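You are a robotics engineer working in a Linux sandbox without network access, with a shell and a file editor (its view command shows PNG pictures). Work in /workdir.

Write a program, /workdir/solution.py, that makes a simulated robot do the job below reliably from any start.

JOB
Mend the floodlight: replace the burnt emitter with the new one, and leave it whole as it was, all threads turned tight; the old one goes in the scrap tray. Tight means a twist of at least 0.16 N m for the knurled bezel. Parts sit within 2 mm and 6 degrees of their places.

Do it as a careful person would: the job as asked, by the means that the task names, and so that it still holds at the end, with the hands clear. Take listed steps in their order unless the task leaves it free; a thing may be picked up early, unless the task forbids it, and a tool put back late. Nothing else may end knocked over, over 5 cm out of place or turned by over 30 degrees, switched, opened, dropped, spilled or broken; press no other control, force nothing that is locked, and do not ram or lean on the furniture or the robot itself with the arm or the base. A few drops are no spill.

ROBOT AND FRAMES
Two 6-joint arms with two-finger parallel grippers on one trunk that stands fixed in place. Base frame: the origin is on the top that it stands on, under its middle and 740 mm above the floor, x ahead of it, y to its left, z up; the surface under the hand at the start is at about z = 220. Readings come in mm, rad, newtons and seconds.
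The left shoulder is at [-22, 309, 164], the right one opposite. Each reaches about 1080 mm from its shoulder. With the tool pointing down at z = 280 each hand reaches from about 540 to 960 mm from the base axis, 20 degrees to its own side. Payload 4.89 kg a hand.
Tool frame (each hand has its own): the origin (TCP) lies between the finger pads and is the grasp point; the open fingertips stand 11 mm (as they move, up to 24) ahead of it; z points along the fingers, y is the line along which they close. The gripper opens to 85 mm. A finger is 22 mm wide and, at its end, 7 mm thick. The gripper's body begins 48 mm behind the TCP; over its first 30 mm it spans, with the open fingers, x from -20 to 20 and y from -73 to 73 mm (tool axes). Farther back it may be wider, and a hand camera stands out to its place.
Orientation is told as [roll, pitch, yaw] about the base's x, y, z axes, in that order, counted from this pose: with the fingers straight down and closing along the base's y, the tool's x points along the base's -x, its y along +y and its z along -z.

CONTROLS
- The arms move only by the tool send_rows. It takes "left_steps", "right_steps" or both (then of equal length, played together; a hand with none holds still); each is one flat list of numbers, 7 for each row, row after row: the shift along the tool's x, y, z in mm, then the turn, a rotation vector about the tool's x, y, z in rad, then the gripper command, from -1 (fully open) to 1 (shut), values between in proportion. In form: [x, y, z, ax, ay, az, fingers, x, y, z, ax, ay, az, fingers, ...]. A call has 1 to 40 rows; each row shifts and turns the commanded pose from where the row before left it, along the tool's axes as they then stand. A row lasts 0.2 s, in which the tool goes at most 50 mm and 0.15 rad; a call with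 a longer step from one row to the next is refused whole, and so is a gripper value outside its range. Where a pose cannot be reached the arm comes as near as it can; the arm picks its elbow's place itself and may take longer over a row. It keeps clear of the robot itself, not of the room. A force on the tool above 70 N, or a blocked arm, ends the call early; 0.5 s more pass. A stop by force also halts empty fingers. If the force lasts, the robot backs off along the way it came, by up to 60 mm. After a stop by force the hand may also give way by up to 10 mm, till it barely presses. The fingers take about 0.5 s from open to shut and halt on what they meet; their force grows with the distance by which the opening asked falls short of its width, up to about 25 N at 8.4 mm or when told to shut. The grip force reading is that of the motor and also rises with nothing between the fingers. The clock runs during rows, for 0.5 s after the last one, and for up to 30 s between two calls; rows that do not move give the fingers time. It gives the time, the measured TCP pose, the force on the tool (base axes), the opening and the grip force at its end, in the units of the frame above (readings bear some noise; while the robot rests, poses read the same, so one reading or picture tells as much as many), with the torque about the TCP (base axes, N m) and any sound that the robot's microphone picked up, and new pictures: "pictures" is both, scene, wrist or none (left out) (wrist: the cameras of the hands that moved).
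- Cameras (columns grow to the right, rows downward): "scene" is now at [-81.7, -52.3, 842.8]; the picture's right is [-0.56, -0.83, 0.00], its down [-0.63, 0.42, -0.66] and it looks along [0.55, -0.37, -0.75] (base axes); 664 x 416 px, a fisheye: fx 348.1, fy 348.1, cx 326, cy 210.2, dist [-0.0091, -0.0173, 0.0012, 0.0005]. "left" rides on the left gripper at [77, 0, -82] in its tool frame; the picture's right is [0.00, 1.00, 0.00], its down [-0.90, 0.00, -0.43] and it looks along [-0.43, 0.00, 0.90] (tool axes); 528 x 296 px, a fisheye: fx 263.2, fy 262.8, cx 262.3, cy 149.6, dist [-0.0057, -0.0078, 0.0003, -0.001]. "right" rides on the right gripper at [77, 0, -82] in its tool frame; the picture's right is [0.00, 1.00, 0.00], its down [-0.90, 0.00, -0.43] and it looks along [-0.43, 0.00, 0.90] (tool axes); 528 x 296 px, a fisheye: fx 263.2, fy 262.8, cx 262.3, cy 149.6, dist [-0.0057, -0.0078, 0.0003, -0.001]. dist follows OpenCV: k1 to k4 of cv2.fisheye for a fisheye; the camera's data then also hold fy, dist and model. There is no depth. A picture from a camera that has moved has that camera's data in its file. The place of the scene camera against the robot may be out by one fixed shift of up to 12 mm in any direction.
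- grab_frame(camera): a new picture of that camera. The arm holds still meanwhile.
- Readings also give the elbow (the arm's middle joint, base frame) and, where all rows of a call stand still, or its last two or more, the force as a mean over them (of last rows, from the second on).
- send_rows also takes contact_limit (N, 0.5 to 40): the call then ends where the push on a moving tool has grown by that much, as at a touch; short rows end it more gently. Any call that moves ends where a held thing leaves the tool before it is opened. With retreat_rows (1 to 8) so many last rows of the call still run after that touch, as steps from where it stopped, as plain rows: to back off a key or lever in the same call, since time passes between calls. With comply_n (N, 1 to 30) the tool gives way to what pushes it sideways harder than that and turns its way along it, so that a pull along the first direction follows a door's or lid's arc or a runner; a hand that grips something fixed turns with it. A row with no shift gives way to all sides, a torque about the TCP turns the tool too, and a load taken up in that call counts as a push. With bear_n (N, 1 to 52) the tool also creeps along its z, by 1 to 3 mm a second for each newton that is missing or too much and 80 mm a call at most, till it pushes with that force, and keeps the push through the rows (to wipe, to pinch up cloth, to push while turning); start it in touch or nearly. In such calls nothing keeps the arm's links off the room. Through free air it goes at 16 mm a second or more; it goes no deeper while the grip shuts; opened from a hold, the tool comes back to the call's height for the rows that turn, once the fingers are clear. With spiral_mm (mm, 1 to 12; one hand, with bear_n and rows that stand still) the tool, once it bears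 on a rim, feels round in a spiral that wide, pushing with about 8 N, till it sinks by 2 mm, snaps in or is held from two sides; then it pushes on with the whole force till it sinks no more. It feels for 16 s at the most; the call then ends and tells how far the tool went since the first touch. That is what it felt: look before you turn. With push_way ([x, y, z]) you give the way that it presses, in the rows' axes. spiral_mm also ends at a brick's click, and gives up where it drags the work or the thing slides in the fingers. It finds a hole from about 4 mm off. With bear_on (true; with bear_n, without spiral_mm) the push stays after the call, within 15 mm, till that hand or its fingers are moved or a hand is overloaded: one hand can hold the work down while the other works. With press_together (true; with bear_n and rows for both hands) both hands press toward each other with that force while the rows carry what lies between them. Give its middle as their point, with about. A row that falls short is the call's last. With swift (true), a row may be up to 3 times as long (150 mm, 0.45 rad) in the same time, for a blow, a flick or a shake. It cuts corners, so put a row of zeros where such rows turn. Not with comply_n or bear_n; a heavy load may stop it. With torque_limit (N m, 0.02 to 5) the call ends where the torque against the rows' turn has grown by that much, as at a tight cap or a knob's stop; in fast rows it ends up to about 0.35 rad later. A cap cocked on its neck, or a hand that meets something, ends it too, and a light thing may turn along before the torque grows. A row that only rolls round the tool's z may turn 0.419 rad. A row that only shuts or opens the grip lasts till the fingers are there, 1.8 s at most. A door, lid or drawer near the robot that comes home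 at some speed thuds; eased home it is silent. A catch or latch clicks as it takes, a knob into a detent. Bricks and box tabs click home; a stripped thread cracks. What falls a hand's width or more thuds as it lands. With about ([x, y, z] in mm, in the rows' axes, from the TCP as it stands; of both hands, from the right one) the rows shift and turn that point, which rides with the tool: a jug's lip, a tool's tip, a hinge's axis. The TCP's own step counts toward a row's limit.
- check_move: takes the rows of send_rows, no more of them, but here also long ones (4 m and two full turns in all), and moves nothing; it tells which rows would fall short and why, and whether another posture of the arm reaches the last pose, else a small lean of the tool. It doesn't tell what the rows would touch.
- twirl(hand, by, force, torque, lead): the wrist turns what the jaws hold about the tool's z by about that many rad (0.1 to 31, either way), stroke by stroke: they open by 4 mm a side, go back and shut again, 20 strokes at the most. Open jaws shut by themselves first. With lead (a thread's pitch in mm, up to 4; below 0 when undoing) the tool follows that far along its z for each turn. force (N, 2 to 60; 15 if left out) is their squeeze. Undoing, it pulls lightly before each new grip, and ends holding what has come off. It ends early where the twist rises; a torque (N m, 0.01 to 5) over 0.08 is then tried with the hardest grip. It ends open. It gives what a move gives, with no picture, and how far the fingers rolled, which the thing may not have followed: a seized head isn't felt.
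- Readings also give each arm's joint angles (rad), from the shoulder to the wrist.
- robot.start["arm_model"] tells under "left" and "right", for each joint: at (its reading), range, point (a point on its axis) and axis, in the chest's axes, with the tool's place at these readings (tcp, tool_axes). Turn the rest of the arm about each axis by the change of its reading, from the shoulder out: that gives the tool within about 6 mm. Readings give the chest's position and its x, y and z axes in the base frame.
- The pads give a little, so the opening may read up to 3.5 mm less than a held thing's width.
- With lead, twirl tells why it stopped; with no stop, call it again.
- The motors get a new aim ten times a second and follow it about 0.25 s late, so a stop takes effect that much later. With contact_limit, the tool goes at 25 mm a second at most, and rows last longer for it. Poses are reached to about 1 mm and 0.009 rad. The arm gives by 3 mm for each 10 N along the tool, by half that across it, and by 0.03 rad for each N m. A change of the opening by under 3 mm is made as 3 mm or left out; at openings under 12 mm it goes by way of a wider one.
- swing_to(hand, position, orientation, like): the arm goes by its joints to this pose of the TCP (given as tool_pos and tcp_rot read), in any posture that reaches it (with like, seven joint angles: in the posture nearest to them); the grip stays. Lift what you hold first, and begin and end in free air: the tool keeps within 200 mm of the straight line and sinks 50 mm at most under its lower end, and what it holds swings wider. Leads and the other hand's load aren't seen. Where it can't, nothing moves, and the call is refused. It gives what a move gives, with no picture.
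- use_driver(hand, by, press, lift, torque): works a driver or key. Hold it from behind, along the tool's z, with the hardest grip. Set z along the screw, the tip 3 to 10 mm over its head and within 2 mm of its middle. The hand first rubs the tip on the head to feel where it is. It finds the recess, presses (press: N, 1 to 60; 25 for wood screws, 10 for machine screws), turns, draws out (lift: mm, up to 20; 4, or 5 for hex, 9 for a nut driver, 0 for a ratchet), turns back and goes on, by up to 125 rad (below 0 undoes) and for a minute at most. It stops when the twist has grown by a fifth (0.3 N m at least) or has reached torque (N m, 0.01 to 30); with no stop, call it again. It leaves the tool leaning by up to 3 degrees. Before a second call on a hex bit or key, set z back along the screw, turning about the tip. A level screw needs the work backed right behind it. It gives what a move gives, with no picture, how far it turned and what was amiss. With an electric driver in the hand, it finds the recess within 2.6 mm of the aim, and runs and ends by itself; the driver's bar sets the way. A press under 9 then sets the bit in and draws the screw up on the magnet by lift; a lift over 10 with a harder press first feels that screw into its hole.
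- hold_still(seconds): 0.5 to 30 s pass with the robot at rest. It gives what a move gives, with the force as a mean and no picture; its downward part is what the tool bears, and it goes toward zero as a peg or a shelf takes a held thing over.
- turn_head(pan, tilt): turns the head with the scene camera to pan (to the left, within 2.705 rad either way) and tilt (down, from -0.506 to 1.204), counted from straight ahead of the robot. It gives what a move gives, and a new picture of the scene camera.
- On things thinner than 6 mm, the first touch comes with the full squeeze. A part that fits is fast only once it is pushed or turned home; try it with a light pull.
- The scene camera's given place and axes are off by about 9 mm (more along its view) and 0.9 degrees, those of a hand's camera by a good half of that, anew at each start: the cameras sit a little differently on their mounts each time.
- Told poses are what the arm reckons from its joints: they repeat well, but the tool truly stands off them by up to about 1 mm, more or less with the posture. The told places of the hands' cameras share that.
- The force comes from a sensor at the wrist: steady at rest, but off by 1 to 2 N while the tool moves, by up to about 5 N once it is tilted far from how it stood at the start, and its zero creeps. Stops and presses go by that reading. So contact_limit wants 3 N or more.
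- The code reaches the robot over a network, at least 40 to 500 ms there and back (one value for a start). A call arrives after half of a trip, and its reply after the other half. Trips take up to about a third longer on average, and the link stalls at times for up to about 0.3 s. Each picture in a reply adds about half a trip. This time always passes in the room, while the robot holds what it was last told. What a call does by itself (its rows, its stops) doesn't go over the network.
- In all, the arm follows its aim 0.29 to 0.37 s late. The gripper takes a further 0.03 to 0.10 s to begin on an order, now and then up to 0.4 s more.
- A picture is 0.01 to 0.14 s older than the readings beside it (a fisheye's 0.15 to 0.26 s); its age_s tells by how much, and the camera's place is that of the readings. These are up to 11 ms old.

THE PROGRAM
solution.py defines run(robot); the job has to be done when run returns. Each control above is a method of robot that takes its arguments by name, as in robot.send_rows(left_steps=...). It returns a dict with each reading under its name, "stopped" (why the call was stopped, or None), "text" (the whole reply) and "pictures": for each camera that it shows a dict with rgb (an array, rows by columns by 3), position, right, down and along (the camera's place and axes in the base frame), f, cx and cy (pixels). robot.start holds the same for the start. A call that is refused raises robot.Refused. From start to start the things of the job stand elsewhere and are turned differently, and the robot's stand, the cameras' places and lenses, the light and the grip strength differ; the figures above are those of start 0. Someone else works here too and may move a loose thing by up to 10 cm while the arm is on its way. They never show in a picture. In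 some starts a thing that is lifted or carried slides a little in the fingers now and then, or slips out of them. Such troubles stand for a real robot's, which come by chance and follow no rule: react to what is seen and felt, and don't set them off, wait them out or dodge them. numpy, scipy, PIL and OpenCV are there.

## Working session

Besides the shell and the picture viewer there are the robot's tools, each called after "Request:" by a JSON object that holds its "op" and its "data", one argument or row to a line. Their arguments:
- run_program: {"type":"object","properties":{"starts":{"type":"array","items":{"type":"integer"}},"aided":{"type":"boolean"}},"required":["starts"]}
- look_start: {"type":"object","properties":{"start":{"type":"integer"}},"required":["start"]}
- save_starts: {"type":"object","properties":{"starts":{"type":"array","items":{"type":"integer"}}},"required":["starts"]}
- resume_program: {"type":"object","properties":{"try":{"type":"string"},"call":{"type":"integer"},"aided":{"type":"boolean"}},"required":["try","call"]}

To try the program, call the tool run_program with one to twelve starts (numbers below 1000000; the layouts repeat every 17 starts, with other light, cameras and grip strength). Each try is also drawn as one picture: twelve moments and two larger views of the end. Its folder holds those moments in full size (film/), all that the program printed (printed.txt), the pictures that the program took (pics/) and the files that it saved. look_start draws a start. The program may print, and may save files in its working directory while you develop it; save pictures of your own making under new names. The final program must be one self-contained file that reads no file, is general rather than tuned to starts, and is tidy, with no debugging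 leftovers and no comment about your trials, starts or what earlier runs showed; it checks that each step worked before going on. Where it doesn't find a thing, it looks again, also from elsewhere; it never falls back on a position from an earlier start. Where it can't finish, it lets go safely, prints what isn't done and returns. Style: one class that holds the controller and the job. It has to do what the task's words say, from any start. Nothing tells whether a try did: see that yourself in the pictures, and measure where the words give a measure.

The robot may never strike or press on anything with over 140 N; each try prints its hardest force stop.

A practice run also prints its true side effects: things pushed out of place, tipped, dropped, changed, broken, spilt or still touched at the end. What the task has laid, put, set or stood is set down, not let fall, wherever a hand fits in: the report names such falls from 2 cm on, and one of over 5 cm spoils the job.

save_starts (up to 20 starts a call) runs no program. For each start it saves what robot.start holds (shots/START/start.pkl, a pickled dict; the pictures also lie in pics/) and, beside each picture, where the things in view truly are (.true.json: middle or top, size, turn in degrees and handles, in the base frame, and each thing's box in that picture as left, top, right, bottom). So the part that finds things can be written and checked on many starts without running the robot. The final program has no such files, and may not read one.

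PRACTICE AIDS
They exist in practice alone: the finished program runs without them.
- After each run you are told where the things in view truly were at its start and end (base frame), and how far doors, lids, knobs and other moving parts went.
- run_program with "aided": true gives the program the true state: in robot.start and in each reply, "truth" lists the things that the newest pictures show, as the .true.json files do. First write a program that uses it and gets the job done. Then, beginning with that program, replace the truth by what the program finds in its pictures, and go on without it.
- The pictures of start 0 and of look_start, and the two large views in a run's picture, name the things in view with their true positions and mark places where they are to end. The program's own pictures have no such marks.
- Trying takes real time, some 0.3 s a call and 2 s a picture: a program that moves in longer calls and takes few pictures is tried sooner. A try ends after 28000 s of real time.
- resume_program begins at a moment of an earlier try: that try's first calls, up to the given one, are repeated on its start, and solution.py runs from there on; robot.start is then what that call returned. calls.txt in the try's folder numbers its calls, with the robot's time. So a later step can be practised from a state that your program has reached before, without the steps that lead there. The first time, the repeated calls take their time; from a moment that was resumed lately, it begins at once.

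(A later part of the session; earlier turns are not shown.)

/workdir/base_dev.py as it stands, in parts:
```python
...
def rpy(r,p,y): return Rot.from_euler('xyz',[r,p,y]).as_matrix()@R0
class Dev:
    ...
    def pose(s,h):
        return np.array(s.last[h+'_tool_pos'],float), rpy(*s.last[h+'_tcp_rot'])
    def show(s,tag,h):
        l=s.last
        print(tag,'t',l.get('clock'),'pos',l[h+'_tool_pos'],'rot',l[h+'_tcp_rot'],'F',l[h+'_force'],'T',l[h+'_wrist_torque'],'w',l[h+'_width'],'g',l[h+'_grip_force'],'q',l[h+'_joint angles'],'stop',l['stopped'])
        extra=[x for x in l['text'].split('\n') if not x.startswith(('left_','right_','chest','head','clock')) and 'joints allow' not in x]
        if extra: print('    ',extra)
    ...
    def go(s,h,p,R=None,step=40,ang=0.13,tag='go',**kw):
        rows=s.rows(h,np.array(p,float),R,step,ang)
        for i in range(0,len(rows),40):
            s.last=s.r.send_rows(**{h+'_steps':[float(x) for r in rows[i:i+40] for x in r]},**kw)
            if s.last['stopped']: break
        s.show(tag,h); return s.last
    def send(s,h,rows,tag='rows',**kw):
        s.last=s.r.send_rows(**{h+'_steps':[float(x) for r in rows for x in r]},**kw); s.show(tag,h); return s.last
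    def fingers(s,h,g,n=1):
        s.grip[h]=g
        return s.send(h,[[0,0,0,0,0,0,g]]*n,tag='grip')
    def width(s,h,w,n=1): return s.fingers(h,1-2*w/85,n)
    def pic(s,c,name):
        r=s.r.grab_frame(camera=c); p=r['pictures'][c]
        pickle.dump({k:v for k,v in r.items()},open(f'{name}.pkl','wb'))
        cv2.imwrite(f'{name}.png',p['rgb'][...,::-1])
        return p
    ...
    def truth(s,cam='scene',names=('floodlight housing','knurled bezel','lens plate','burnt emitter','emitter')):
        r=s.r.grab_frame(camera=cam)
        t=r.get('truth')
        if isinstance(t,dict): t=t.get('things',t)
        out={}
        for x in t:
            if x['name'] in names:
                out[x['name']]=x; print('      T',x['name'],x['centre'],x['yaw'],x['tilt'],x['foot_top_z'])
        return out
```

Request:
{"op": "run_program", "data": {
  "starts": [11],
  "aided": true
}}

```text
start 11: the program ran to its end; ended at 29 s after 23 calls; force stops 0; side effects: none; picture: runs/005_start11/film.png
truly, at the start (base frame, mm): floodlight housing middle [186.0, -135.0, 39.0], turned -92.0 degrees; emitter middle [156.0, -301.0, 8.0], turned 16.0 degrees; lens plate middle [186.0, -135.0, 78.0], turned -92.0 degrees; knurled bezel middle [186.0, -135.0, 72.0], turned -92.0 degrees; burnt emitter middle [186.0, -135.0, 77.0], turned -92.0 degrees; flood scrap top [280.0, -317.0, 4.0], turned -74.0 degrees; leaflet middle [471.0, -198.0, 133.0], turned -87.0 degrees; leaflet middle [487.0, 290.0, 133.0], turned -90.0 degrees; ribbed block middle [248.0, -30.0, 8.0], turned -90.0 degrees; scrap tray middle [280.0, -317.0, 14.0], turned -74.0 degrees
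truly, at the end (base frame, mm): floodlight housing middle [187.0, -136.0, 39.0], turned -87.0 degrees; emitter middle [156.0, -301.0, 8.0], turned 16.0 degrees; lens plate middle [186.0, -135.0, 78.0], turned -87.0 degrees; knurled bezel middle [187.0, -136.0, 72.0], turned -70.0 degrees; burnt emitter middle [186.0, -135.0, 77.0], turned -87.0 degrees; flood scrap top [280.0, -317.0, 4.0], turned -74.0 degrees; ribbed block middle [138.0, -30.0, 8.0], turned -90.0 degrees; ribbed block middle [248.0, -30.0, 8.0], turned -90.0 degrees; white keypad middle [28.0, -105.0, 8.0], turned -89.0 degrees; scrap tray middle [280.0, -317.0, 14.0], turned -74.0 degrees; leaflet middle [471.0, -198.0, 133.0], turned -87.0 degrees; blue balun carton middle [208.0, 290.0, 8.0], turned -86.0 degrees
]"]
      T floodlight housing [186.0, -135.0, 39.0] -92.0 0 [0.0, 78.0]
      T knurled bezel [186.0, -135.0, 71.0] -92.0 0 [55.0, 87.0]
rows t 17.4 pos [186.5, -136.0, 58.4] rot [0.004, 0.0, -1.314] F [-0.4, 3.2, 24.0] T [0.04, -0.06, -0.26] w 58.8 g 27.8 q [1.112, 0.382, 0.0, 1.906, 2.29, 1.573, -0.202] stop None
     ["left joints allow a turn about the tool's z of: [2.793, -2.269]"]
      T floodlight housing [186.0, -135.0, 39.0] -91.0 0 [0.0, 78.0]
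      T knurled bezel [186.0, -135.0, 71.0] -87.0 0 [55.0, 88.0]
rows t 19.5 pos [186.7, -136.3, 58.4] rot [0.002, -0.002, -1.213] F [0.4, 1.5, 24.2] T [0.26, -0.09, -0.26] w 58.8 g 28.6 q [1.11, 0.382, 0.0, 1.906, 2.292, 1.573, -0.101] stop None
     ["left joints allow a turn about the tool's z of: [2.967, -2.269]"]
      T floodlight housing [187.0, -135.0, 39.0] -90.0 0 [0.0, 78.0]
      T knurled bezel [187.0, -135.0, 72.0] -82.0 0 [55.0, 88.0]
rows t 21.6 pos [186.9, -136.4, 58.3] rot [0.002, -0.002, -1.11] F [0.1, -0.2, 23.3] T [0.06, 0.18, -0.24] w 58.8 g 28.4 q [1.11, 0.384, 0.0, 1.904, 2.29, 1.573, 0.0] stop None
     ["left joints allow a turn about the tool's z of: [2.967, -2.094]"]
      T floodlight housing [187.0, -136.0, 39.0] -88.0 0 [0.0, 78.0]
      T knurled bezel [187.0, -136.0, 72.0] -76.0 0 [56.0, 88.0]
rows t 23.7 pos [187.0, -136.4, 58.3] rot [0.0, -0.002, -1.007] F [-0.3, -0.3, 26.0] T [0.28, -0.01, -0.15] w 58.8 g 28.2 q [1.11, 0.382, 0.0, 1.906, 2.292, 1.571, 0.103] stop None
     ["left joints allow a turn about the tool's z of: [3.142, -1.92]"]
      T floodlight housing [187.0, -136.0, 39.0] -87.0 0 [0.0, 78.0]
      T knurled bezel [187.0, -136.0, 72.0] -70.0 0 [55.0, 88.0]
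grip t 26.2 pos [187.0, -136.3, 58.3] rot [0.0, -0.002, -1.005] F [0.5, -0.8, 0.3] T [0.11, 0.07, 0.02] w 84.7 g 0.0 q [1.11, 0.382, 0.0, 1.906, 2.292, 1.573, 0.105] stop None
     ["left joints allow a turn about the tool's z of: [3.142, -1.92]"]
go t 28.1 pos [185.1, -133.5, 129.9] rot [0.0, 0.005, -1.597] F [0.4, -0.2, -0.2] T [0.04, 0.06, 0.01] w 84.7 g 0.0 q [1.112, 0.276, 0.0, 1.833, 2.103, 1.574, -0.487] stop None
     ["left joints allow a turn about the tool's z of: [2.443, -2.269]"]
      T floodlight housing [187.0, -136.0, 39.0] -87.0 0 [0.0, 78.0]
      T emitter [156.0, -301.0, 8.0] 16.0 0 [0.0, 15.0]
      T lens plate [186.0, -135.0, 78.0] -87.0 0 [72.0, 83.0]
      T knurled bezel [187.0, -136.0, 72.0] -70.0 0 [56.0, 88.0]
      T burnt emitter [186.0, -135.0, 77.0] -87.0 0 [69.0, 84.0]
```

```bash
cd /workdir; cat > last.sh <<'E'
#!/bin/bash
d=$(ls -d runs/*/ | tail -${1:-1} | head -1); echo $d; grep -v "joints allow a turn about the tool's z of: \[[-0-9., ]*\]\"\]$" $d/printed.txt | cut -c1-${2:-260}
E
chmod +x last.sh; sed -i "s/if not x.startswith(('left_','right_','chest','head','clock'))/if not x.startswith(('left_','right_','chest','head','clock')) and 'joints allow' not in x/" base_dev.py; ./last.sh
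```

```text
runs/005_start11/
go t 1.6 pos [329.8, -29.3, 339.5] rot [0.0, -0.002, 0.0] F [0.2, -0.1, 0.0] T [0.04, 0.05, 0.0] w 85.2 g 0.1 q [0.771, 0.035, 0.0, 1.555, 1.59, 1.573, 0.771] stop None
go t 5.2 pos [185.4, -135.5, 141.4] rot [-0.002, -0.004, -1.6] F [0.4, -0.4, 0.5] T [0.07, 0.08, 0.02] w 85.2 g 0.0 q [1.11, 0.264, 0.0, 1.817, 2.084, 1.569, -0.49] stop None
go t 6.5 pos [185.8, -134.2, 80.0] rot [-0.002, 0.005, -1.599] F [0.0, 0.1, 0.1] T [-0.02, 0.01, 0.04] w 85.2 g 0.0 q [1.11, 0.347, 0.0, 1.887, 2.229, 1.571, -0.489] stop None
grip t 8.6 pos [186.1, -134.4, 80.6] rot [-0.003, 0.004, -1.599] F [-0.2, 0.6, 2.7] T [0.01, 0.0, 0.02] w 60.0 g 31.9 q [1.108, 0.346, 0.0, 1.887, 2.229, 1.569, -0.49] stop None
      T floodlight housing [186.0, -135.0, 39.0] -92.0 0 [0.0, 78.0]
      T emitter [156.0, -301.0, 8.0] 16.0 0 [0.0, 15.0]
      T lens plate [186.0, -135.0, 78.0] -92.0 0 [72.0, 83.0]
      T knurled bezel [186.0, -135.0, 72.0] -92.0 0 [56.0, 88.0]
      T burnt emitter [186.0, -135.0, 77.0] -92.0 0 [69.0, 84.0]
rows t 11.1 pos [185.9, -135.7, 73.3] rot [-0.002, -0.002, -1.599] F [-2.5, 2.2, 17.6] T [0.04, 0.1, 0.03] w 60.0 g 31.8 q [1.108, 0.36, 0.0, 1.894, 2.253, 1.567, -0.489] stop None
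      T floodlight housing [186.0, -135.0, 39.0] -92.0 0 [0.0, 78.0]
      T emitter [156.0, -301.0, 8.0] 16.0 0 [0.0, 15.0]
      T lens plate [186.0, -135.0, 78.0] -92.0 0 [72.0, 83.0]
      T knurled bezel [186.0, -135.0, 71.0] -92.0 0 [55.0, 87.0]
      T burnt emitter [186.0, -135.0, 77.0] -92.0 0 [69.0, 84.0]
rows t 13.2 pos [186.2, -136.0, 67.0] rot [0.0, -0.003, -1.501] F [-2.4, 1.4, 20.8] T [0.14, 0.1, 0.12] w 59.5 g 29.8 q [1.11, 0.368, 0.0, 1.901, 2.272, 1.569, -0.393] stop None
      T floodlight housing [186.0, -135.0, 39.0] -92.0 0 [0.0, 78.0]
      T knurled bezel [186.0, -135.0, 71.0] -92.0 0 [55.0, 87.0]
rows t 15.3 pos [186.3, -136.0, 61.2] rot [0.0, -0.006, -1.407] F [-2.0, 1.9, 21.8] T [0.06, 0.14, -0.06] w 58.3 g 27.5 q [1.11, 0.377, 0.0, 1.906, 2.288, 1.569, -0.297] stop None
      T floodlight housing [186.0, -135.0, 39.0] -92.0 0 [0.0, 78.0]
      T knurled bezel [186.0, -135.0, 71.0] -92.0 0 [55.0, 87.0]
rows t 17.4 pos [186.5, -136.0, 58.4] rot [0.004, 0.0, -1.314] F [-0.4, 3.2, 24.0] T [0.04, -0.06, -0.26] w 58.8 g 27.8 q [1.112, 0.382, 0.0, 1.906, 2.29, 1.573, -0.202] stop None
      T floodlight housing [186.0, -135.0, 39.0] -91.0 0 [0.0, 78.0]
      T knurled bezel [186.0, -135.0, 71.0] -87.0 0 [55.0, 88.0]
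rows t 19.5 pos [186.7, -136.3, 58.4] rot [0.002, -0.002, -1.213] F [0.4, 1.5, 24.2] T [0.26, -0.09, -0.26] w 58.8 g 28.6 q [1.11, 0.382, 0.0, 1.906, 2.292, 1.573, -0.101] stop None
      T floodlight housing [187.0, -135.0, 39.0] -90.0 0 [0.0, 78.0]
      T knurled bezel [187.0, -135.0, 72.0] -82.0 0 [55.0, 88.0]
rows t 21.6 pos [186.9, -136.4, 58.3] rot [0.002, -0.002, -1.11] F [0.1, -0.2, 23.3] T [0.06, 0.18, -0.24] w 58.8 g 28.4 q [1.11, 0.384, 0.0, 1.904, 2.29, 1.573, 0.0] stop None
      T floodlight housing [187.0, -136.0, 39.0] -88.0 0 [0.0, 78.0]
      T knurled bezel [187.0, -136.0, 72.0] -76.0 0 [56.0, 88.0]
rows t 23.7 pos [187.0, -136.4, 58.3] rot [0.0, -0.002, -1.007] F [-0.3, -0.3, 26.0] T [0.28, -0.01, -0.15] w 58.8 g 28.2 q [1.11, 0.382, 0.0, 1.906, 2.292, 1.571, 0.103] stop None
      T floodlight housing [187.0, -136.0, 39.0] -87.0 0 [0.0, 78.0]
      T knurled bezel [187.0, -136.0, 72.0] -70.0 0 [55.0, 88.0]
grip t 26.2 pos [187.0, -136.3, 58.3] rot [0.0, -0.002, -1.005] F [0.5, -0.8, 0.3] T [0.11, 0.07, 0.02] w 84.7 g 0.0 q [1.11, 0.382, 0.0, 1.906, 2.292, 1.573, 0.105] stop None
go t 28.1 pos [185.1, -133.5, 129.9] rot [0.0, 0.005, -1.597] F [0.4, -0.2, -0.2] T [0.04, 0.06, 0.01] w 84.7 g 0.0 q [1.112, 0.276, 0.0, 1.833, 2.103, 1.574, -0.487] stop None
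      T floodlight housing [187.0, -136.0, 39.0] -87.0 0 [0.0, 78.0]
      T emitter [156.0, -301.0, 8.0] 16.0 0 [0.0, 15.0]
      T lens plate [186.0, -135.0, 78.0] -87.0 0 [72.0, 83.0]
      T knurled bezel [187.0, -136.0, 72.0] -70.0 0 [56.0, 88.0]
      T burnt emitter [186.0, -135.0, 77.0] -87.0 0 [69.0, 84.0]
```

```bash
cd /workdir; cat >> base_dev.py <<'E'
    def wrench(s,h,n=8,tag='wrench',**kw):
        F=[];T=[]
        for i in range(n):
            s.last=s.r.send_rows(**{h+'_steps':[0,0,0,0,0,0,s.grip[h]]*3},**kw)
            F.append(s.last[h+'_force']);T.append(s.last[h+'_wrist_torque'])
        print(tag,'F',np.round(np.mean(F,0),2),np.round(np.std(F,0),2),'T',np.round(np.mean(T,0),3),np.round(np.std(T,0),3),'z',s.last[h+'_tool_pos'][2])
        return np.mean(F,0),np.mean(T,0)
E
cat base_dev.py > solution.py; cat >> solution.py <<'E'
def run(robot):
    d=Dev(robot); h='left'
    P=np.array([186,-135,0.])
    d.go(h,[330,-30,340])
    R=rpy(0,0,-1.6)
    d.go(h,P+[0,0,140],R)
    d.go(h,P+[0,0,80],R)
    d.wrench(h,12)
    print(d.last['text'])
    for i in range(6):
        r=robot.hold_still(seconds=3); print(r['left_force'],r['left_wrist_torque'])
    print(r['text'])
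    d.fingers(h,1,1)
    d.wrench(h)
    d.go(h,P+[0,0,90],R)
    d.wrench(h,12,'lifted')
    d.go(h,P+[0,0,80],R)
    d.wrench(h,12,'down')
    N=('floodlight housing','knurled bezel')
    for F in (1,6,12):
        d.send(h,[[0,0,0,0,0,0,1]]*8,bear_n=F,bear_on=True)
        for sgn in (1,-1):
            for i in range(3):
                d.send(h,[[0,0,0,0,0,sgn*0.03,1]]*3,bear_n=F,bear_on=True)
                d.wrench(h,6,bear_n=F,bear_on=True)
                d.truth(h,names=N)
    d.fingers(h,-1,1)
    d.go(h,P+[0,0,140],R)
    d.truth(h)
E
```

```text
(no output)
```

Request:
{"op": "run_program", "data": {
  "starts": [11],
  "aided": true
}}

```text
start 11: the program ran to its end; ended at 308 s after 206 calls; force stops 0; side effects: none; picture: runs/006_start11/film.png
truly, at the start (base frame, mm): floodlight housing middle [186.0, -135.0, 39.0], turned -92.0 degrees; emitter middle [156.0, -301.0, 8.0], turned 16.0 degrees; lens plate middle [186.0, -135.0, 78.0], turned -92.0 degrees; knurled bezel middle [186.0, -135.0, 72.0], turned -92.0 degrees; burnt emitter middle [186.0, -135.0, 77.0], turned -92.0 degrees; flood scrap top [280.0, -317.0, 4.0], turned -74.0 degrees; leaflet middle [471.0, -198.0, 133.0], turned -87.0 degrees; leaflet middle [487.0, 290.0, 133.0], turned -90.0 degrees; ribbed block middle [248.0, -30.0, 8.0], turned -90.0 degrees; scrap tray middle [280.0, -317.0, 14.0], turned -74.0 degrees
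truly, at the end (base frame, mm): floodlight housing middle [187.0, -137.0, 39.0], turned -92.0 degrees; emitter middle [156.0, -301.0, 8.0], turned 16.0 degrees; lens plate middle [186.0, -137.0, 78.0], turned -92.0 degrees; knurled bezel middle [187.0, -137.0, 72.0], turned -92.0 degrees; burnt emitter middle [186.0, -137.0, 77.0], turned -92.0 degrees; flood scrap top [280.0, -317.0, 4.0], turned -74.0 degrees; ribbed block middle [138.0, -30.0, 8.0], turned -90.0 degrees; ribbed block middle [248.0, -30.0, 8.0], turned -90.0 degrees; white keypad middle [28.0, -105.0, 8.0], turned -89.0 degrees; scrap tray middle [280.0, -317.0, 14.0], turned -74.0 degrees; leaflet middle [471.0, -198.0, 133.0], turned -87.0 degrees; blue balun carton middle [208.0, 290.0, 8.0], turned -86.0 degrees
7 0.077] [0.021 0.022 0.052] z 80.6
      T floodlight housing [186.0, -137.0, 39.0] -102.0 0 [0.0, 78.0]
      T knurled bezel [186.0, -137.0, 72.0] -102.0 0 [55.0, 88.0]
rows t 262.5 pos [186.1, -136.3, 80.5] rot [0.002, -0.005, -1.869] F [-0.3, -2.6, 7.1] T [0.1, 0.33, 0.21] w 60.0 g 31.9 q [1.11, 0.347, 0.0, 1.888, 2.239, 1.569, -0.759] stop None
wrench F [-0.   -2.4   7.23] [0.22 0.06 0.09] T [0.183 0.21  0.018] [0.011 0.058 0.034] z 80.6
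      T floodlight housing [186.0, -137.0, 39.0] -107.0 0 [0.0, 78.0]
      T knurled bezel [186.0, -137.0, 72.0] -107.0 0 [55.0, 88.0]
rows t 273.4 pos [186.0, -135.7, 80.4] rot [0.0, -0.007, -1.789] F [-0.2, -0.2, 7.5] T [0.23, 0.09, -0.16] w 60.0 g 31.7 q [1.108, 0.346, 0.0, 1.89, 2.241, 1.567, -0.681] stop None
wrench F [-0.17  0.73  7.58] [0.2  0.42 0.16] T [ 0.21   0.095 -0.057] [0.02  0.027 0.037] z 80.4
      T floodlight housing [187.0, -137.0, 39.0] -102.0 0 [0.0, 78.0]
      T knurled bezel [187.0, -137.0, 72.0] -102.0 0 [56.0, 88.0]
rows t 284.4 pos [185.9, -136.1, 80.3] rot [0.002, -0.009, -1.704] F [0.0, 0.6, 9.5] T [0.13, 0.1, -0.21] w 60.0 g 31.5 q [1.108, 0.346, 0.0, 1.892, 2.244, 1.567, -0.593] stop None
wrench F [-0.32 -0.83  8.62] [1.13 0.26 1.04] T [ 0.113  0.115 -0.073] [0.024 0.026 0.036] z 80.4
      T floodlight housing [187.0, -137.0, 39.0] -97.0 0 [0.0, 78.0]
      T knurled bezel [186.0, -137.0, 72.0] -97.0 0 [55.0, 88.0]
rows t 295.2 pos [186.0, -135.6, 80.3] rot [0.002, -0.007, -1.609] F [0.2, -1.1, 7.1] T [0.18, 0.11, -0.17] w 60.0 g 31.7 q [1.11, 0.346, 0.0, 1.892, 2.244, 1.569, -0.499] stop None
wrench F [0.22 1.08 8.22] [0.85 0.3  0.8 ] T [ 0.175  0.13  -0.047] [0.016 0.017 0.028] z 80.4
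      T floodlight housing [187.0, -137.0, 39.0] -92.0 0 [0.0, 78.0]
      T knurled bezel [187.0, -137.0, 72.0] -92.0 0 [55.0, 88.0]
grip t 306.0 pos [186.5, -134.9, 75.7] rot [0.002, -0.007, -1.602] F [-0.2, -1.2, 0.1] T [0.17, -0.05, 0.02] w 84.7 g 0.1 q [1.108, 0.351, 0.0, 1.897, 2.255, 1.569, -0.494] stop None
go t 307.3 pos [185.3, -135.2, 139.9] rot [0.002, 0.001, -1.602] F [0.3, -1.0, -0.7] T [0.15, 0.05, 0.0] w 84.7 g 0.1 q [1.114, 0.267, 0.0, 1.815, 2.08, 1.573, -0.49] stop None
      T floodlight housing [187.0, -137.0, 39.0] -92.0 0 [0.0, 78.0]
      T emitter [156.0, -301.0, 8.0] 16.0 0 [0.0, 15.0]
      T lens plate [186.0, -137.0, 78.0] -92.0 0 [72.0, 83.0]
      T knurled bezel [187.0, -137.0, 72.0] -92.0 0 [56.0, 88.0]
      T burnt emitter [186.0, -137.0, 77.0] -92.0 0 [69.0, 84.0]
```

```bash
cd /workdir; ./last.sh 1 150
```

```text
runs/006_start11/
go t 1.6 pos [329.8, -29.3, 339.5] rot [0.0, -0.002, 0.0] F [0.2, -0.1, 0.0] T [0.04, 0.05, 0.0] w 85.2 g 0.1 q [0.771, 0.035, 0.0, 1.555, 1.59, 1.573
go t 5.2 pos [185.4, -135.5, 141.4] rot [-0.002, -0.004, -1.6] F [0.4, -0.4, 0.5] T [0.07, 0.08, 0.02] w 85.2 g 0.0 q [1.11, 0.264, 0.0, 1.817, 2.084,
go t 6.5 pos [185.8, -134.2, 80.0] rot [-0.002, 0.005, -1.599] F [0.0, 0.1, 0.1] T [-0.02, 0.01, 0.04] w 85.2 g 0.0 q [1.11, 0.347, 0.0, 1.887, 2.229,
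wrench F [0.05 0.05 0.13] [0.09 0.18 0.08] T [-0.01   0.017  0.029] [0.022 0.013 0.005] z 80.2
clock: 24.6
left_tool_pos: [185.7, -134.2, 80.2]
left_tcp_rot: [-0.002, 0.004, -1.599]
left_force: [0.1, -0.2, 0.2]
left_mean force: [0.08, -0.03, 0.12]
left_wrist_torque: [0.02, 0.03, 0.03]
left_width: 85.2
left_grip_force: 0.1
left_joint angles: [1.11, 0.346, 0.0, 1.887, 2.231, 1.571, -0.489]
left_elbow: [118.0, 287.9, 564.1]
right_tool_pos: [463.2, -530.2, 290.1]
right_tcp_rot: [0.0, -0.001, -0.002]
right_force: [0.1, 0.0, 0.2]
right_mean force: [-0.09, -0.09, 0.18]
right_wrist_torque: [0.0, 0.0, 0.0]
right_width: 85.2
right_grip_force: 0.0
right_joint angles: [-0.593, -0.223, 0.0, 1.913, 1.691, 1.571, -0.592]
right_elbow: [-14.0, -361.9, 579.2]
left joints allow a turn about the tool's z of: [2.443, -2.269]
chest position: [0.0, 0.0, 164.0]
chest axes: [[1.0, 0.0, 0.0], [0.0, 1.0, 0.0], [0.0, 0.0, 1.0]]
head pan, tilt: [-0.068, 0.913]
[0.3, 0.0, 0.0] [0.0, 0.06, 0.04]
[0.1, -0.2, -0.1] [0.03, 0.03, 0.04]
[0.2, 0.0, 0.1] [-0.01, 0.04, 0.02]
[0.2, 0.0, 0.3] [0.0, 0.03, 0.02]
[0.2, -0.2, 0.3] [0.02, 0.04, 0.03]
[0.1, -0.1, 0.3] [0.02, 0.03, 0.04]
clock: 47.2
left_tool_pos: [185.7, -134.2, 80.2]
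left_tcp_rot: [-0.002, 0.004, -1.599]
left_force: [0.1, -0.1, 0.3]
left_mean force: [0.19, -0.13, 0.19]
left_wrist_torque: [0.02, 0.03, 0.04]
left_width: 85.2
left_grip_force: 0.0
left_joint angles: [1.11, 0.346, 0.0, 1.887, 2.231, 1.571, -0.489]
left_elbow: [118.0, 287.9, 564.1]
right_tool_pos: [463.2, -530.2, 290.1]
right_tcp_rot: [0.0, -0.001, -0.002]
right_force: [-0.1, -0.4, 0.2]
right_mean force: [-0.02, -0.1, 0.21]
right_wrist_torque: [0.06, -0.02, 0.0]
right_width: 85.2
right_grip_force: 0.1
right_joint angles: [-0.593, -0.223, 0.0, 1.913, 1.691, 1.571, -0.592]
right_elbow: [-14.0, -361.9, 579.2]
chest position: [0.0, 0.0, 164.0]
chest axes: [[1.0, 0.0, 0.0], [0.0, 1.0, 0.0], [0.0, 0.0, 1.0]]
head pan, tilt: [-0.068, 0.913]
grip t 49.4 pos [185.7, -134.2, 80.6] rot [-0.002, 0.004, -1.599] F [0.0, 0.5, 2.9] T [0.04, 0.05, 0.02] w 60.0 g 31.8 q [1.11, 0.346, 0.0, 1.887, 2.2
wrench F [0.18 0.01 3.01] [0.08 0.15 0.14] T [0.084 0.078 0.02 ] [0.016 0.007 0.005] z 80.6
go t 62.5 pos [186.5, -135.2, 88.6] rot [-0.002, 0.005, -1.599] F [0.3, 0.1, -3.8] T [0.02, 0.07, -0.02] w 60.0 g 31.5 q [1.11, 0.337, 0.0, 1.874, 2.2
lifted F [ 0.15 -0.24 -4.32] [0.1  0.09 0.11] T [ 0.042  0.029 -0.007] [0.014 0.018 0.005] z 89.4
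go t 81.7 pos [185.5, -135.3, 80.8] rot [-0.001, -0.004, -1.599] F [0.0, -0.9, -2.5] T [0.08, 0.04, 0.03] w 60.0 g 31.5 q [1.11, 0.346, 0.0, 1.888, 2.
down F [ 0.36 -0.95 -2.26] [0.12 0.11 0.09] T [0.122 0.056 0.026] [0.012 0.015 0.005] z 80.8
rows t 102.3 pos [185.6, -134.9, 80.8] rot [-0.001, -0.004, -1.599] F [0.3, -0.1, -3.0] T [0.08, 0.02, 0.03] w 60.0 g 31.4 q [1.108, 0.346, 0.0, 1.89,
rows t 103.8 pos [185.4, -135.0, 80.8] rot [0.0, -0.003, -1.691] F [0.7, -1.0, -3.5] T [0.11, 0.11, 0.02] w 60.0 g 32.2 q [1.11, 0.346, 0.0, 1.89, 2.2
wrench F [ 0.53 -0.88 -2.75] [0.21 0.09 0.98] T [0.13  0.132 0.02 ] [0.015 0.018 0.008] z 80.8
      T floodlight housing [186.0, -136.0, 39.0] -97.0 0 [0.0, 78.0]
      T knurled bezel [186.0, -136.0, 72.0] -97.0 0 [56.0, 88.0]
rows t 114.8 pos [185.4, -135.2, 80.9] rot [0.004, -0.004, -1.782] F [0.5, -0.8, -2.9] T [0.09, 0.04, 0.01] w 60.0 g 31.4 q [1.112, 0.344, 0.0, 1.89, 
wrench F [ 0.08 -0.8  -2.6 ] [0.23 0.13 0.21] T [0.125 0.037 0.012] [0.02  0.022 0.007] z 80.9
      T floodlight housing [186.0, -136.0, 39.0] -103.0 0 [0.0, 78.0]
      T knurled bezel [186.0, -136.0, 72.0] -103.0 0 [56.0, 88.0]
rows t 125.8 pos [185.4, -135.2, 80.9] rot [0.002, -0.003, -1.873] F [0.7, -1.1, -2.9] T [0.11, 0.09, 0.03] w 60.0 g 31.4 q [1.11, 0.346, 0.0, 1.89, 2
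wrench F [ 0.7  -1.   -2.75] [0.24 0.12 1.09] T [0.145 0.122 0.008] [0.019 0.011 0.004] z 80.6
      T floodlight housing [186.0, -136.0, 39.0] -108.0 0 [0.0, 78.0]
      T knurled bezel [186.0, -136.0, 72.0] -108.0 0 [56.0, 88.0]
rows t 136.7 pos [186.5, -135.1, 80.6] rot [-0.002, -0.003, -1.784] F [-0.1, -0.7, -2.7] T [0.1, 0.04, 0.0] w 60.0 g 32.2 q [1.108, 0.346, 0.0, 1.888,
wrench F [-0.03 -0.68 -2.85] [0.05 0.07 0.1 ] T [0.115 0.035 0.007] [0.01  0.008 0.005] z 80.6
      T floodlight housing [186.0, -136.0, 39.0] -103.0 0 [0.0, 78.0]
      T knurled bezel [186.0, -136.0, 72.0] -103.0 0 [56.0, 88.0]
rows t 147.7 pos [186.0, -135.0, 80.7] rot [0.002, -0.002, -1.693] F [0.4, -0.9, -2.8] T [0.17, 0.14, -0.01] w 60.0 g 31.5 q [1.11, 0.344, 0.0, 1.89, 
wrench F [ 0.4  -1.02 -2.93] [0.13 0.07 0.15] T [ 0.15   0.118 -0.005] [0.016 0.012 0.005] z 80.7
      T floodlight housing [186.0, -136.0, 39.0] -98.0 0 [0.0, 78.0]
      T knurled bezel [186.0, -136.0, 72.0] -98.0 0 [56.0, 88.0]
rows t 158.7 pos [186.0, -134.9, 80.7] rot [0.0, -0.001, -1.602] F [0.2, 0.3, -3.3] T [-0.01, 0.08, 0.01] w 60.0 g 31.9 q [1.11, 0.344, 0.0, 1.89, 2.2
wrench F [ 0.32  0.05 -3.12] [0.07 0.16 0.13] T [-0.007  0.083  0.008] [0.015 0.012 0.007] z 80.6
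      T floodlight housing [186.0, -135.0, 39.0] -92.0 0 [0.0, 78.0]
      T knurled bezel [186.0, -135.0, 72.0] -92.0 0 [56.0, 88.0]
rows t 170.6 pos [186.1, -135.0, 80.6] rot [-0.002, -0.001, -1.602] F [0.9, 0.6, 2.4] T [0.0, 0.16, 0.01] w 60.0 g 31.8 q [1.108, 0.346, 0.0, 1.888, 2
rows t 172.1 pos [185.4, -135.5, 80.8] rot [-0.002, -0.003, -1.686] F [0.2, -0.9, 2.9] T [0.12, 0.13, 0.12] w 60.0 g 31.1 q [1.11, 0.346, 0.0, 1.888, 
wrench F [ 0.33 -0.42  2.53] [0.14 0.27 0.96] T [0.138 0.105 0.04 ] [0.011 0.01  0.012] z 80.8
      T floodlight housing [186.0, -136.0, 39.0] -97.0 0 [0.0, 78.0]
      T knurled bezel [186.0, -136.0, 72.0] -97.0 0 [56.0, 88.0]
rows t 183.2 pos [185.4, -135.9, 80.8] rot [0.002, -0.004, -1.78] F [-0.9, -2.0, 0.5] T [0.11, 0.16, 0.08] w 60.0 g 31.3 q [1.112, 0.346, 0.0, 1.888, 
wrench F [ 0.   -0.67  1.3 ] [0.2  0.27 1.13] T [0.103 0.118 0.018] [0.022 0.034 0.018] z 80.8
      T floodlight housing [186.0, -136.0, 39.0] -103.0 0 [0.0, 78.0]
      T knurled bezel [186.0, -136.0, 72.0] -103.0 0 [55.0, 88.0]
rows t 194.1 pos [185.8, -135.8, 80.8] rot [0.0, -0.001, -1.874] F [-1.1, -1.1, 1.4] T [0.12, 0.27, 0.08] w 60.0 g 31.5 q [1.11, 0.347, 0.0, 1.887, 2.
wrench F [ 0.1  -0.38  1.13] [0.23 0.19 0.89] T [0.078 0.142 0.017] [0.011 0.024 0.012] z 80.9
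      T floodlight housing [186.0, -136.0, 39.0] -108.0 0 [0.0, 78.0]
      T knurled bezel [186.0, -136.0, 72.0] -108.0 0 [55.0, 88.0]
rows t 205.1 pos [185.1, -135.3, 80.8] rot [0.0, 0.0, -1.787] F [-0.1, 0.6, 3.2] T [0.16, 0.3, -0.1] w 60.0 g 31.5 q [1.112, 0.346, 0.0, 1.887, 2.232,
wrench F [-0.17 -0.43  2.48] [0.94 0.28 0.95] T [ 0.15   0.248 -0.003] [0.022 0.034 0.007] z 80.8
      T floodlight housing [186.0, -136.0, 39.0] -103.0 0 [0.0, 78.0]
      T knurled bezel [186.0, -136.0, 72.0] -103.0 0 [55.0, 88.0]
rows t 216.2 pos [185.8, -135.0, 80.8] rot [-0.001, -0.002, -1.696] F [-1.2, 0.2, 2.5] T [0.08, -0.06, -0.09] w 60.0 g 31.8 q [1.108, 0.346, 0.0, 1.88
wrench F [-0.75  0.08  2.03] [0.15 0.23 0.87] T [ 0.065 -0.08  -0.02 ] [0.015 0.019 0.023] z 80.8
      T floodlight housing [186.0, -135.0, 39.0] -98.0 0 [0.0, 78.0]
      T knurled bezel [186.0, -135.0, 72.0] -97.0 0 [56.0, 88.0]
rows t 227.1 pos [185.5, -134.6, 80.8] rot [0.0, -0.001, -1.608] F [-0.8, 0.3, 0.7] T [0.07, 0.23, -0.06] w 60.0 g 31.7 q [1.11, 0.344, 0.0, 1.89, 2.2
wrench F [-0.1   0.1   2.32] [0.4  0.08 0.92] T [ 0.077  0.178 -0.01 ] [0.015 0.018 0.015] z 80.9
      T floodlight housing [186.0, -136.0, 39.0] -93.0 0 [0.0, 78.0]
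      T knurled bezel [186.0, -136.0, 72.0] -93.0 0 [55.0, 88.0]
rows t 239.0 pos [186.0, -135.7, 80.7] rot [0.0, -0.002, -1.608] F [-0.1, 1.4, 7.9] T [0.11, 0.25, -0.01] w 60.0 g 31.2 q [1.11, 0.346, 0.0, 1.888, 2.
rows t 240.7 pos [186.1, -136.0, 80.7] rot [0.0, -0.005, -1.688] F [-0.2, -0.2, 7.2] T [0.23, 0.26, 0.15] w 60.0 g 32.1 q [1.108, 0.346, 0.0, 1.888, 2
wrench F [-0.35 -2.33  6.55] [0.11 0.15 0.17] T [0.213 0.3   0.045] [0.014 0.015 0.02 ] z 80.7
      T floodlight housing [186.0, -136.0, 39.0] -97.0 0 [0.0, 78.0]
      T knurled bezel [186.0, -136.0, 72.0] -97.0 0 [55.0, 88.0]
rows t 251.6 pos [186.4, -136.4, 80.5] rot [0.0, -0.009, -1.777] F [-0.6, -0.8, 9.3] T [0.25, 0.09, 0.23] w 60.0 g 31.7 q [1.108, 0.346, 0.0, 1.89, 2.
wrench F [-1.   -1.42  9.25] [0.15 0.11 0.14] T [0.192 0.127 0.077] [0.021 0.022 0.052] z 80.6
      T floodlight housing [186.0, -137.0, 39.0] -102.0 0 [0.0, 78.0]
      T knurled bezel [186.0, -137.0, 72.0] -102.0 0 [55.0, 88.0]
rows t 262.5 pos [186.1, -136.3, 80.5] rot [0.002, -0.005, -1.869] F [-0.3, -2.6, 7.1] T [0.1, 0.33, 0.21] w 60.0 g 31.9 q [1.11, 0.347, 0.0, 1.888, 2
wrench F [-0.   -2.4   7.23] [0.22 0.06 0.09] T [0.183 0.21  0.018] [0.011 0.058 0.034] z 80.6
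      T floodlight housing [186.0, -137.0, 39.0] -107.0 0 [0.0, 78.0]
      T knurled bezel [186.0, -137.0, 72.0] -107.0 0 [55.0, 88.0]
rows t 273.4 pos [186.0, -135.7, 80.4] rot [0.0, -0.007, -1.789] F [-0.2, -0.2, 7.5] T [0.23, 0.09, -0.16] w 60.0 g 31.7 q [1.108, 0.346, 0.0, 1.89, 2
wrench F [-0.17  0.73  7.58] [0.2  0.42 0.16] T [ 0.21   0.095 -0.057] [0.02  0.027 0.037] z 80.4
      T floodlight housing [187.0, -137.0, 39.0] -102.0 0 [0.0, 78.0]
      T knurled bezel [187.0, -137.0, 72.0] -102.0 0 [56.0, 88.0]
rows t 284.4 pos [185.9, -136.1, 80.3] rot [0.002, -0.009, -1.704] F [0.0, 0.6, 9.5] T [0.13, 0.1, -0.21] w 60.0 g 31.5 q [1.108, 0.346, 0.0, 1.892, 2
wrench F [-0.32 -0.83  8.62] [1.13 0.26 1.04] T [ 0.113  0.115 -0.073] [0.024 0.026 0.036] z 80.4
      T floodlight housing [187.0, -137.0, 39.0] -97.0 0 [0.0, 78.0]
      T knurled bezel [186.0, -137.0, 72.0] -97.0 0 [55.0, 88.0]
rows t 295.2 pos [186.0, -135.6, 80.3] rot [0.002, -0.007, -1.609] F [0.2, -1.1, 7.1] T [0.18, 0.11, -0.17] w 60.0 g 31.7 q [1.11, 0.346, 0.0, 1.892, 
wrench F [0.22 1.08 8.22] [0.85 0.3  0.8 ] T [ 0.175  0.13  -0.047] [0.016 0.017 0.028] z 80.4
      T floodlight housing [187.0, -137.0, 39.0] -92.0 0 [0.0, 78.0]
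      T knurled bezel [187.0, -137.0, 72.0] -92.0 0 [55.0, 88.0]
grip t 306.0 pos [186.5, -134.9, 75.7] rot [0.002, -0.007, -1.602] F [-0.2, -1.2, 0.1] T [0.17, -0.05, 0.02] w 84.7 g 0.1 q [1.108, 0.351, 0.0, 1.897,
go t 307.3 pos [185.3, -135.2, 139.9] rot [0.002, 0.001, -1.602] F [0.3, -1.0, -0.7] T [0.15, 0.05, 0.0] w 84.7 g 0.1 q [1.114, 0.267, 0.0, 1.815, 2.0
      T floodlight housing [187.0, -137.0, 39.0] -92.0 0 [0.0, 78.0]
      T emitter [156.0, -301.0, 8.0] 16.0 0 [0.0, 15.0]
      T lens plate [186.0, -137.0, 78.0] -92.0 0 [72.0, 83.0]
      T knurled bezel [187.0, -137.0, 72.0] -92.0 0 [56.0, 88.0]
      T burnt emitter [186.0, -137.0, 77.0] -92.0 0 [69.0, 84.0]
```

```bash
cd /workdir; python3 - <<'E'
s=open('base_dev.py').read()
s=s.replace("""print(tag,'t',l.get('clock'),'pos',l[h+'_tool_pos'],'rot',l[h+'_tcp_rot'],'F',l[h+'_force'],'T',l[h+'_wrist_torque'],'w',l[h+'_width'],'g',l[h+'_grip_force'],'q',l[h+'_joint angles'],'stop',l['stopped'])""",
"""print(tag,l[h+'_tool_pos'],'yaw',l[h+'_tcp_rot'][2],'F',l[h+'_force'],'Tz',l[h+'_wrist_torque'][2],'w',l[h+'_width'],l['stopped'] or '')""")
s=s.replace("""                out[x['name']]=x; print('      T',x['name'],x['centre'],x['yaw'],x['tilt'],x['foot_top_z'])
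""","""                out[x['name']]=x
        print('      T',' | '.join(f"{n.split()[0][:5]} {[int(v) for v in x['centre']]} y{x['yaw']:.0f} t{x['tilt']}" for n,x in out.items()))
""")
open('base_dev.py','w').write(s)
E
cat base_dev.py > solution.py; cat >> solution.py <<'E'
def run(robot):
    d=Dev(robot); h='left'
    P=np.array([186,-135,0.])
    d.go(h,[330,-30,340])
    R=rpy(0,0,-2.4)
    d.go(h,P+[0,0,140],R)
    d.go(h,P+[0,0,82],R)
    d.fingers(h,1,1)
    N=('floodlight housing','knurled bezel')
    d.send(h,[[0,0,0,0,0,0,1]]*6,bear_n=14,bear_on=True)
    for i in range(8):
        d.send(h,[[0,0,0,0,0,-0.04,1]]*2,bear_n=14,bear_on=True)
        d.truth(h,names=N)
    d.fingers(h,-0.7,1)
    d.go(h,P+[0,0,82],R)
    d.fingers(h,1,1)
    for i in range(6):
        d.send(h,[[0,0,-0.16,0,0,-0.25,1]]*12)
        d.truth(h,names=N)
        z=d.pose(h)[0][2]
        d.fingers(h,-0.7,1)
        d.go(h,P+[0,0,z],R,ang=0.14)
        d.fingers(h,1,1)
    d.go(h,P+[0,0,140],R,contact_limit=10)
    d.truth(h)
    d.pic(h,'a')
E
```

```text
(no output)
```

Request:
{"op": "run_program", "data": {
  "starts": [11],
  "aided": true
}}

```text
start 11: the program ran to its end; ended at 118 s after 57 calls; force stops 0; side effects: flood bezel is still touched; picture: runs/007_start11/film.png
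truly, at the start (base frame, mm): floodlight housing middle [186.0, -135.0, 39.0], turned -92.0 degrees; emitter middle [156.0, -301.0, 8.0], turned 16.0 degrees; lens plate middle [186.0, -135.0, 78.0], turned -92.0 degrees; knurled bezel middle [186.0, -135.0, 72.0], turned -92.0 degrees; burnt emitter middle [186.0, -135.0, 77.0], turned -92.0 degrees; flood scrap top [280.0, -317.0, 4.0], turned -74.0 degrees; leaflet middle [471.0, -198.0, 133.0], turned -87.0 degrees; leaflet middle [487.0, 290.0, 133.0], turned -90.0 degrees; ribbed block middle [248.0, -30.0, 8.0], turned -90.0 degrees; scrap tray middle [280.0, -317.0, 14.0], turned -74.0 degrees
truly, at the end (base frame, mm): floodlight housing middle [187.0, -135.0, 78.0], turned -121.0 degrees; emitter middle [156.0, -301.0, 8.0], turned 16.0 degrees; lens plate middle [186.0, -135.0, 116.0], turned -121.0 degrees; knurled bezel middle [187.0, -135.0, 110.0], turned -119.0 degrees; burnt emitter middle [186.0, -135.0, 115.0], turned -121.0 degrees; flood scrap top [280.0, -317.0, 4.0], turned -74.0 degrees; ribbed block middle [138.0, -30.0, 8.0], turned -90.0 degrees; ribbed block middle [248.0, -30.0, 8.0], turned -90.0 degrees; white keypad middle [28.0, -105.0, 8.0], turned -89.0 degrees; scrap tray middle [280.0, -317.0, 14.0], turned -74.0 degrees; leaflet middle [471.0, -198.0, 133.0], turned -87.0 degrees; blue balun carton middle [208.0, 290.0, 8.0], turned -86.0 degrees
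.398 F [0.3, -0.8, -0.4] Tz -0.01 w 72.5 
grip [186.5, -134.8, 82.8] yaw -2.4 F [-1.2, -1.1, -0.5] Tz -0.01 w 60.0 
rows [186.1, -134.6, 84.6] yaw 0.597 F [0.3, -0.3, -1.4] Tz 0.0 w 60.0 
      T flood [186, -135, 41] y104 t0 | knurl [186, -135, 74] y105 t0
grip [186.2, -134.9, 85.0] yaw 0.595 F [0.1, -0.1, 0.0] Tz 0.0 w 72.7 
go [185.8, -135.0, 84.7] yaw -2.398 F [0.3, -0.9, 0.1] Tz 0.01 w 72.7 
grip [186.3, -135.0, 84.8] yaw -2.398 F [0.4, -0.5, 0.1] Tz 0.0 w 59.5 
rows [185.8, -134.6, 87.0] yaw 0.602 F [0.6, -0.2, -3.8] Tz 0.01 w 59.5 
      T flood [187, -135, 42] y-84 t0 | knurl [186, -134, 74] y-84 t0
grip [185.6, -134.4, 86.0] yaw 0.602 F [0.5, -0.6, -0.3] Tz 0.01 w 72.7 
go [186.0, -134.8, 86.8] yaw -2.402 F [0.7, -0.4, 0.3] Tz 0.01 w 72.7 
grip [186.3, -134.7, 87.0] yaw -2.402 F [0.2, -0.7, 0.4] Tz 0.0 w 59.3 
rows [186.5, -134.4, 89.2] yaw 0.595 F [0.5, -0.1, -4.1] Tz 0.0 w 59.3 
      T flood [187, -134, 41] y87 t0 | knurl [187, -134, 74] y88 t0
grip [186.3, -134.6, 87.8] yaw 0.595 F [0.5, 0.0, 0.1] Tz 0.01 w 72.5 
go [186.3, -134.5, 92.3] yaw -2.393 F [0.6, -0.5, -0.2] Tz 0.01 w 72.5 
grip [186.4, -134.6, 92.4] yaw -2.395 F [0.3, -0.3, 2.1] Tz 0.0 w 60.0 
rows [186.1, -134.7, 92.9] yaw 0.6 F [0.3, -0.9, -2.5] Tz -0.01 w 60.0 
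      T flood [187, -135, 40] y-102 t1 | knurl [186, -135, 72] y-100 t1
grip [186.4, -134.8, 94.5] yaw 0.6 F [0.0, -1.0, 0.3] Tz 0.0 w 72.7 
go [186.1, -134.8, 92.1] yaw -2.395 F [0.5, -0.1, 0.3] Tz 0.02 w 72.7 
grip [186.3, -134.9, 92.4] yaw -2.393 F [0.9, -0.8, 0.1] Tz 0.02 w 59.3 
rows [186.1, -134.4, 94.2] yaw 0.604 F [0.3, -0.8, -3.7] Tz 0.01 w 59.3 
      T flood [186, -135, 41] y67 t0 | knurl [186, -135, 74] y70 t0
grip [185.8, -134.5, 92.9] yaw 0.604 F [0.5, -0.6, 0.0] Tz 0.0 w 72.0 
go [186.1, -134.8, 96.2] yaw -2.398 F [0.5, -0.9, 0.1] Tz 0.0 w 72.0 
grip [186.0, -134.8, 96.3] yaw -2.396 F [0.3, -0.6, 0.2] Tz 0.01 w 59.5 
rows [185.8, -134.4, 99.2] yaw 0.6 F [0.7, -0.6, -4.2] Tz 0.01 w 59.5 
      T flood [186, -134, 42] y-121 t0 | knurl [186, -134, 75] y-119 t0
grip [186.1, -134.4, 98.0] yaw 0.6 F [0.1, -0.5, 0.2] Tz 0.01 w 72.7 
go [186.1, -134.6, 101.3] yaw -2.395 F [0.3, -0.6, -0.1] Tz 0.02 w 72.7 
grip [186.1, -134.7, 101.3] yaw -2.4 F [0.1, -0.7, 0.1] Tz -0.01 w 60.0 
go [186.1, -134.8, 140.0] yaw -2.398 F [0.6, -0.6, -3.8] Tz 0.01 w 60.0 
      T flood [187, -135, 78] y-121 t1 | emitt [156, -301, 8] y16 t0 | lens [186, -135, 116] y-121 t1 | knurl [187, -135, 110] y-119 t1 | burnt [186, -135, 115] y-121 t1
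```

```bash
cd /workdir; ./last.sh 1 150 | head -32
```

```text
runs/007_start11/
go [329.7, -30.0, 339.7] yaw -0.002 F [0.4, -0.1, -0.4] Tz 0.0 w 85.2 
go [186.2, -135.6, 140.9] yaw -2.403 F [0.2, 0.2, 0.0] Tz 0.03 w 85.2 
go [185.2, -134.8, 81.6] yaw -2.401 F [0.0, -0.6, 0.6] Tz 0.02 w 85.2 
grip [185.0, -135.2, 82.1] yaw -2.395 F [0.3, -0.3, 0.1] Tz 0.01 w 60.0 
rows [185.0, -135.3, 81.7] yaw -2.395 F [-1.5, 3.4, 14.0] Tz 0.03 w 60.0 
rows [185.8, -135.8, 81.8] yaw -2.327 F [-0.2, -0.5, 13.8] Tz -0.25 w 60.0 
      T flood [186, -136, 39] y-89 t0 | knurl [186, -136, 71] y-88 t0
rows [186.4, -136.1, 81.6] yaw -2.246 F [-0.4, -0.6, 11.2] Tz -0.22 w 60.0 
      T flood [187, -136, 39] y-84 t0 | knurl [187, -136, 72] y-84 t0
rows [186.2, -136.0, 81.2] yaw -2.162 F [1.1, -1.9, 12.0] Tz -0.24 w 60.0 
      T flood [187, -136, 39] y-81 t0 | knurl [187, -136, 71] y-80 t0
rows [186.2, -136.3, 80.3] yaw -2.086 F [-0.6, -2.3, 12.9] Tz -0.21 w 60.0 
      T flood [187, -136, 39] y-77 t0 | knurl [187, -136, 71] y-77 t0
rows [186.1, -136.0, 79.8] yaw -2.005 F [0.8, 0.2, 13.7] Tz -0.25 w 60.0 
      T flood [187, -135, 39] y-73 t0 | knurl [187, -135, 71] y-73 t0
rows [186.4, -135.8, 79.4] yaw -1.922 F [1.5, -1.6, 10.6] Tz -0.19 w 59.5 
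      T flood [187, -135, 39] y-70 t0 | knurl [187, -135, 72] y-69 t0
rows [186.4, -136.2, 78.0] yaw -1.847 F [1.3, -2.5, 11.4] Tz -0.17 w 59.5 
      T flood [187, -135, 39] y-69 t0 | knurl [187, -135, 72] y-68 t0
rows [186.2, -135.8, 77.3] yaw -1.766 F [1.1, 0.3, 11.5] Tz -0.22 w 58.8 
      T flood [187, -135, 39] y-67 t0 | knurl [187, -135, 72] y-66 t0
grip [185.3, -134.9, 71.0] yaw -1.756 F [-0.1, -0.1, 0.5] Tz 0.03 w 72.5 
go [185.9, -135.1, 82.7] yaw -2.398 F [0.3, -0.8, -0.4] Tz -0.01 w 72.5 
grip [186.5, -134.8, 82.8] yaw -2.4 F [-1.2, -1.1, -0.5] Tz -0.01 w 60.0 
rows [186.1, -134.6, 84.6] yaw 0.597 F [0.3, -0.3, -1.4] Tz 0.0 w 60.0 
      T flood [186, -135, 41] y104 t0 | knurl [186, -135, 74] y105 t0
grip [186.2, -134.9, 85.0] yaw 0.595 F [0.1, -0.1, 0.0] Tz 0.0 w 72.7 
go [185.8, -135.0, 84.7] yaw -2.398 F [0.3, -0.9, 0.1] Tz 0.01 w 72.7 
grip [186.3, -135.0, 84.8] yaw -2.398 F [0.4, -0.5, 0.1] Tz 0.0 w 59.5 
rows [185.8, -134.6, 87.0] yaw 0.602 F [0.6, -0.2, -3.8] Tz 0.01 w 59.5 
      T flood [187, -135, 42] y-84 t0 | knurl [186, -134, 74] y-84 t0
```

```bash
cd /workdir; cat base_dev.py > solution.py; cat >> solution.py <<'E'
def run(robot):
    d=Dev(robot); h='left'
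    t={x['name']:x for x in robot.start['truth']}
    P=np.array(t['floodlight housing']['centre']);P[2]=0
    mode='deep' if abs(P[0]-186)<2 else 'tip'
    print(mode)
    d.go(h,[330,-30,340])
    R=rpy(0,0,-1.9)
    d.go(h,P+[0,0,140],R)
    N=('floodlight housing','knurled bezel')
    if mode=='deep':
        d.go(h,P+[0,0,62],R)
        d.fingers(h,1,1)
    else:
        d.width(h,44)
        d.go(h,P+[0,0,115],R)
    g=d.grip[h]
    d.send(h,[[0,0,0,0,0,0,g]]*10,bear_n=42,bear_on=True)
    d.send(h,[[0,0,0,0,0,0,g]]*5,bear_n=42,bear_on=True)
    d.pic(h,'a')
    for i in range(10):
        d.send(h,[[0,0,0,0,0,-0.04,g]]*2,bear_n=42,bear_on=True)
        d.truth(h,names=N)
    d.fingers(h,-1 if mode=='deep' else g,1)
    d.go(h,P+[0,0,140],R)
    d.truth(h)
E
```

```text
(no output)
```

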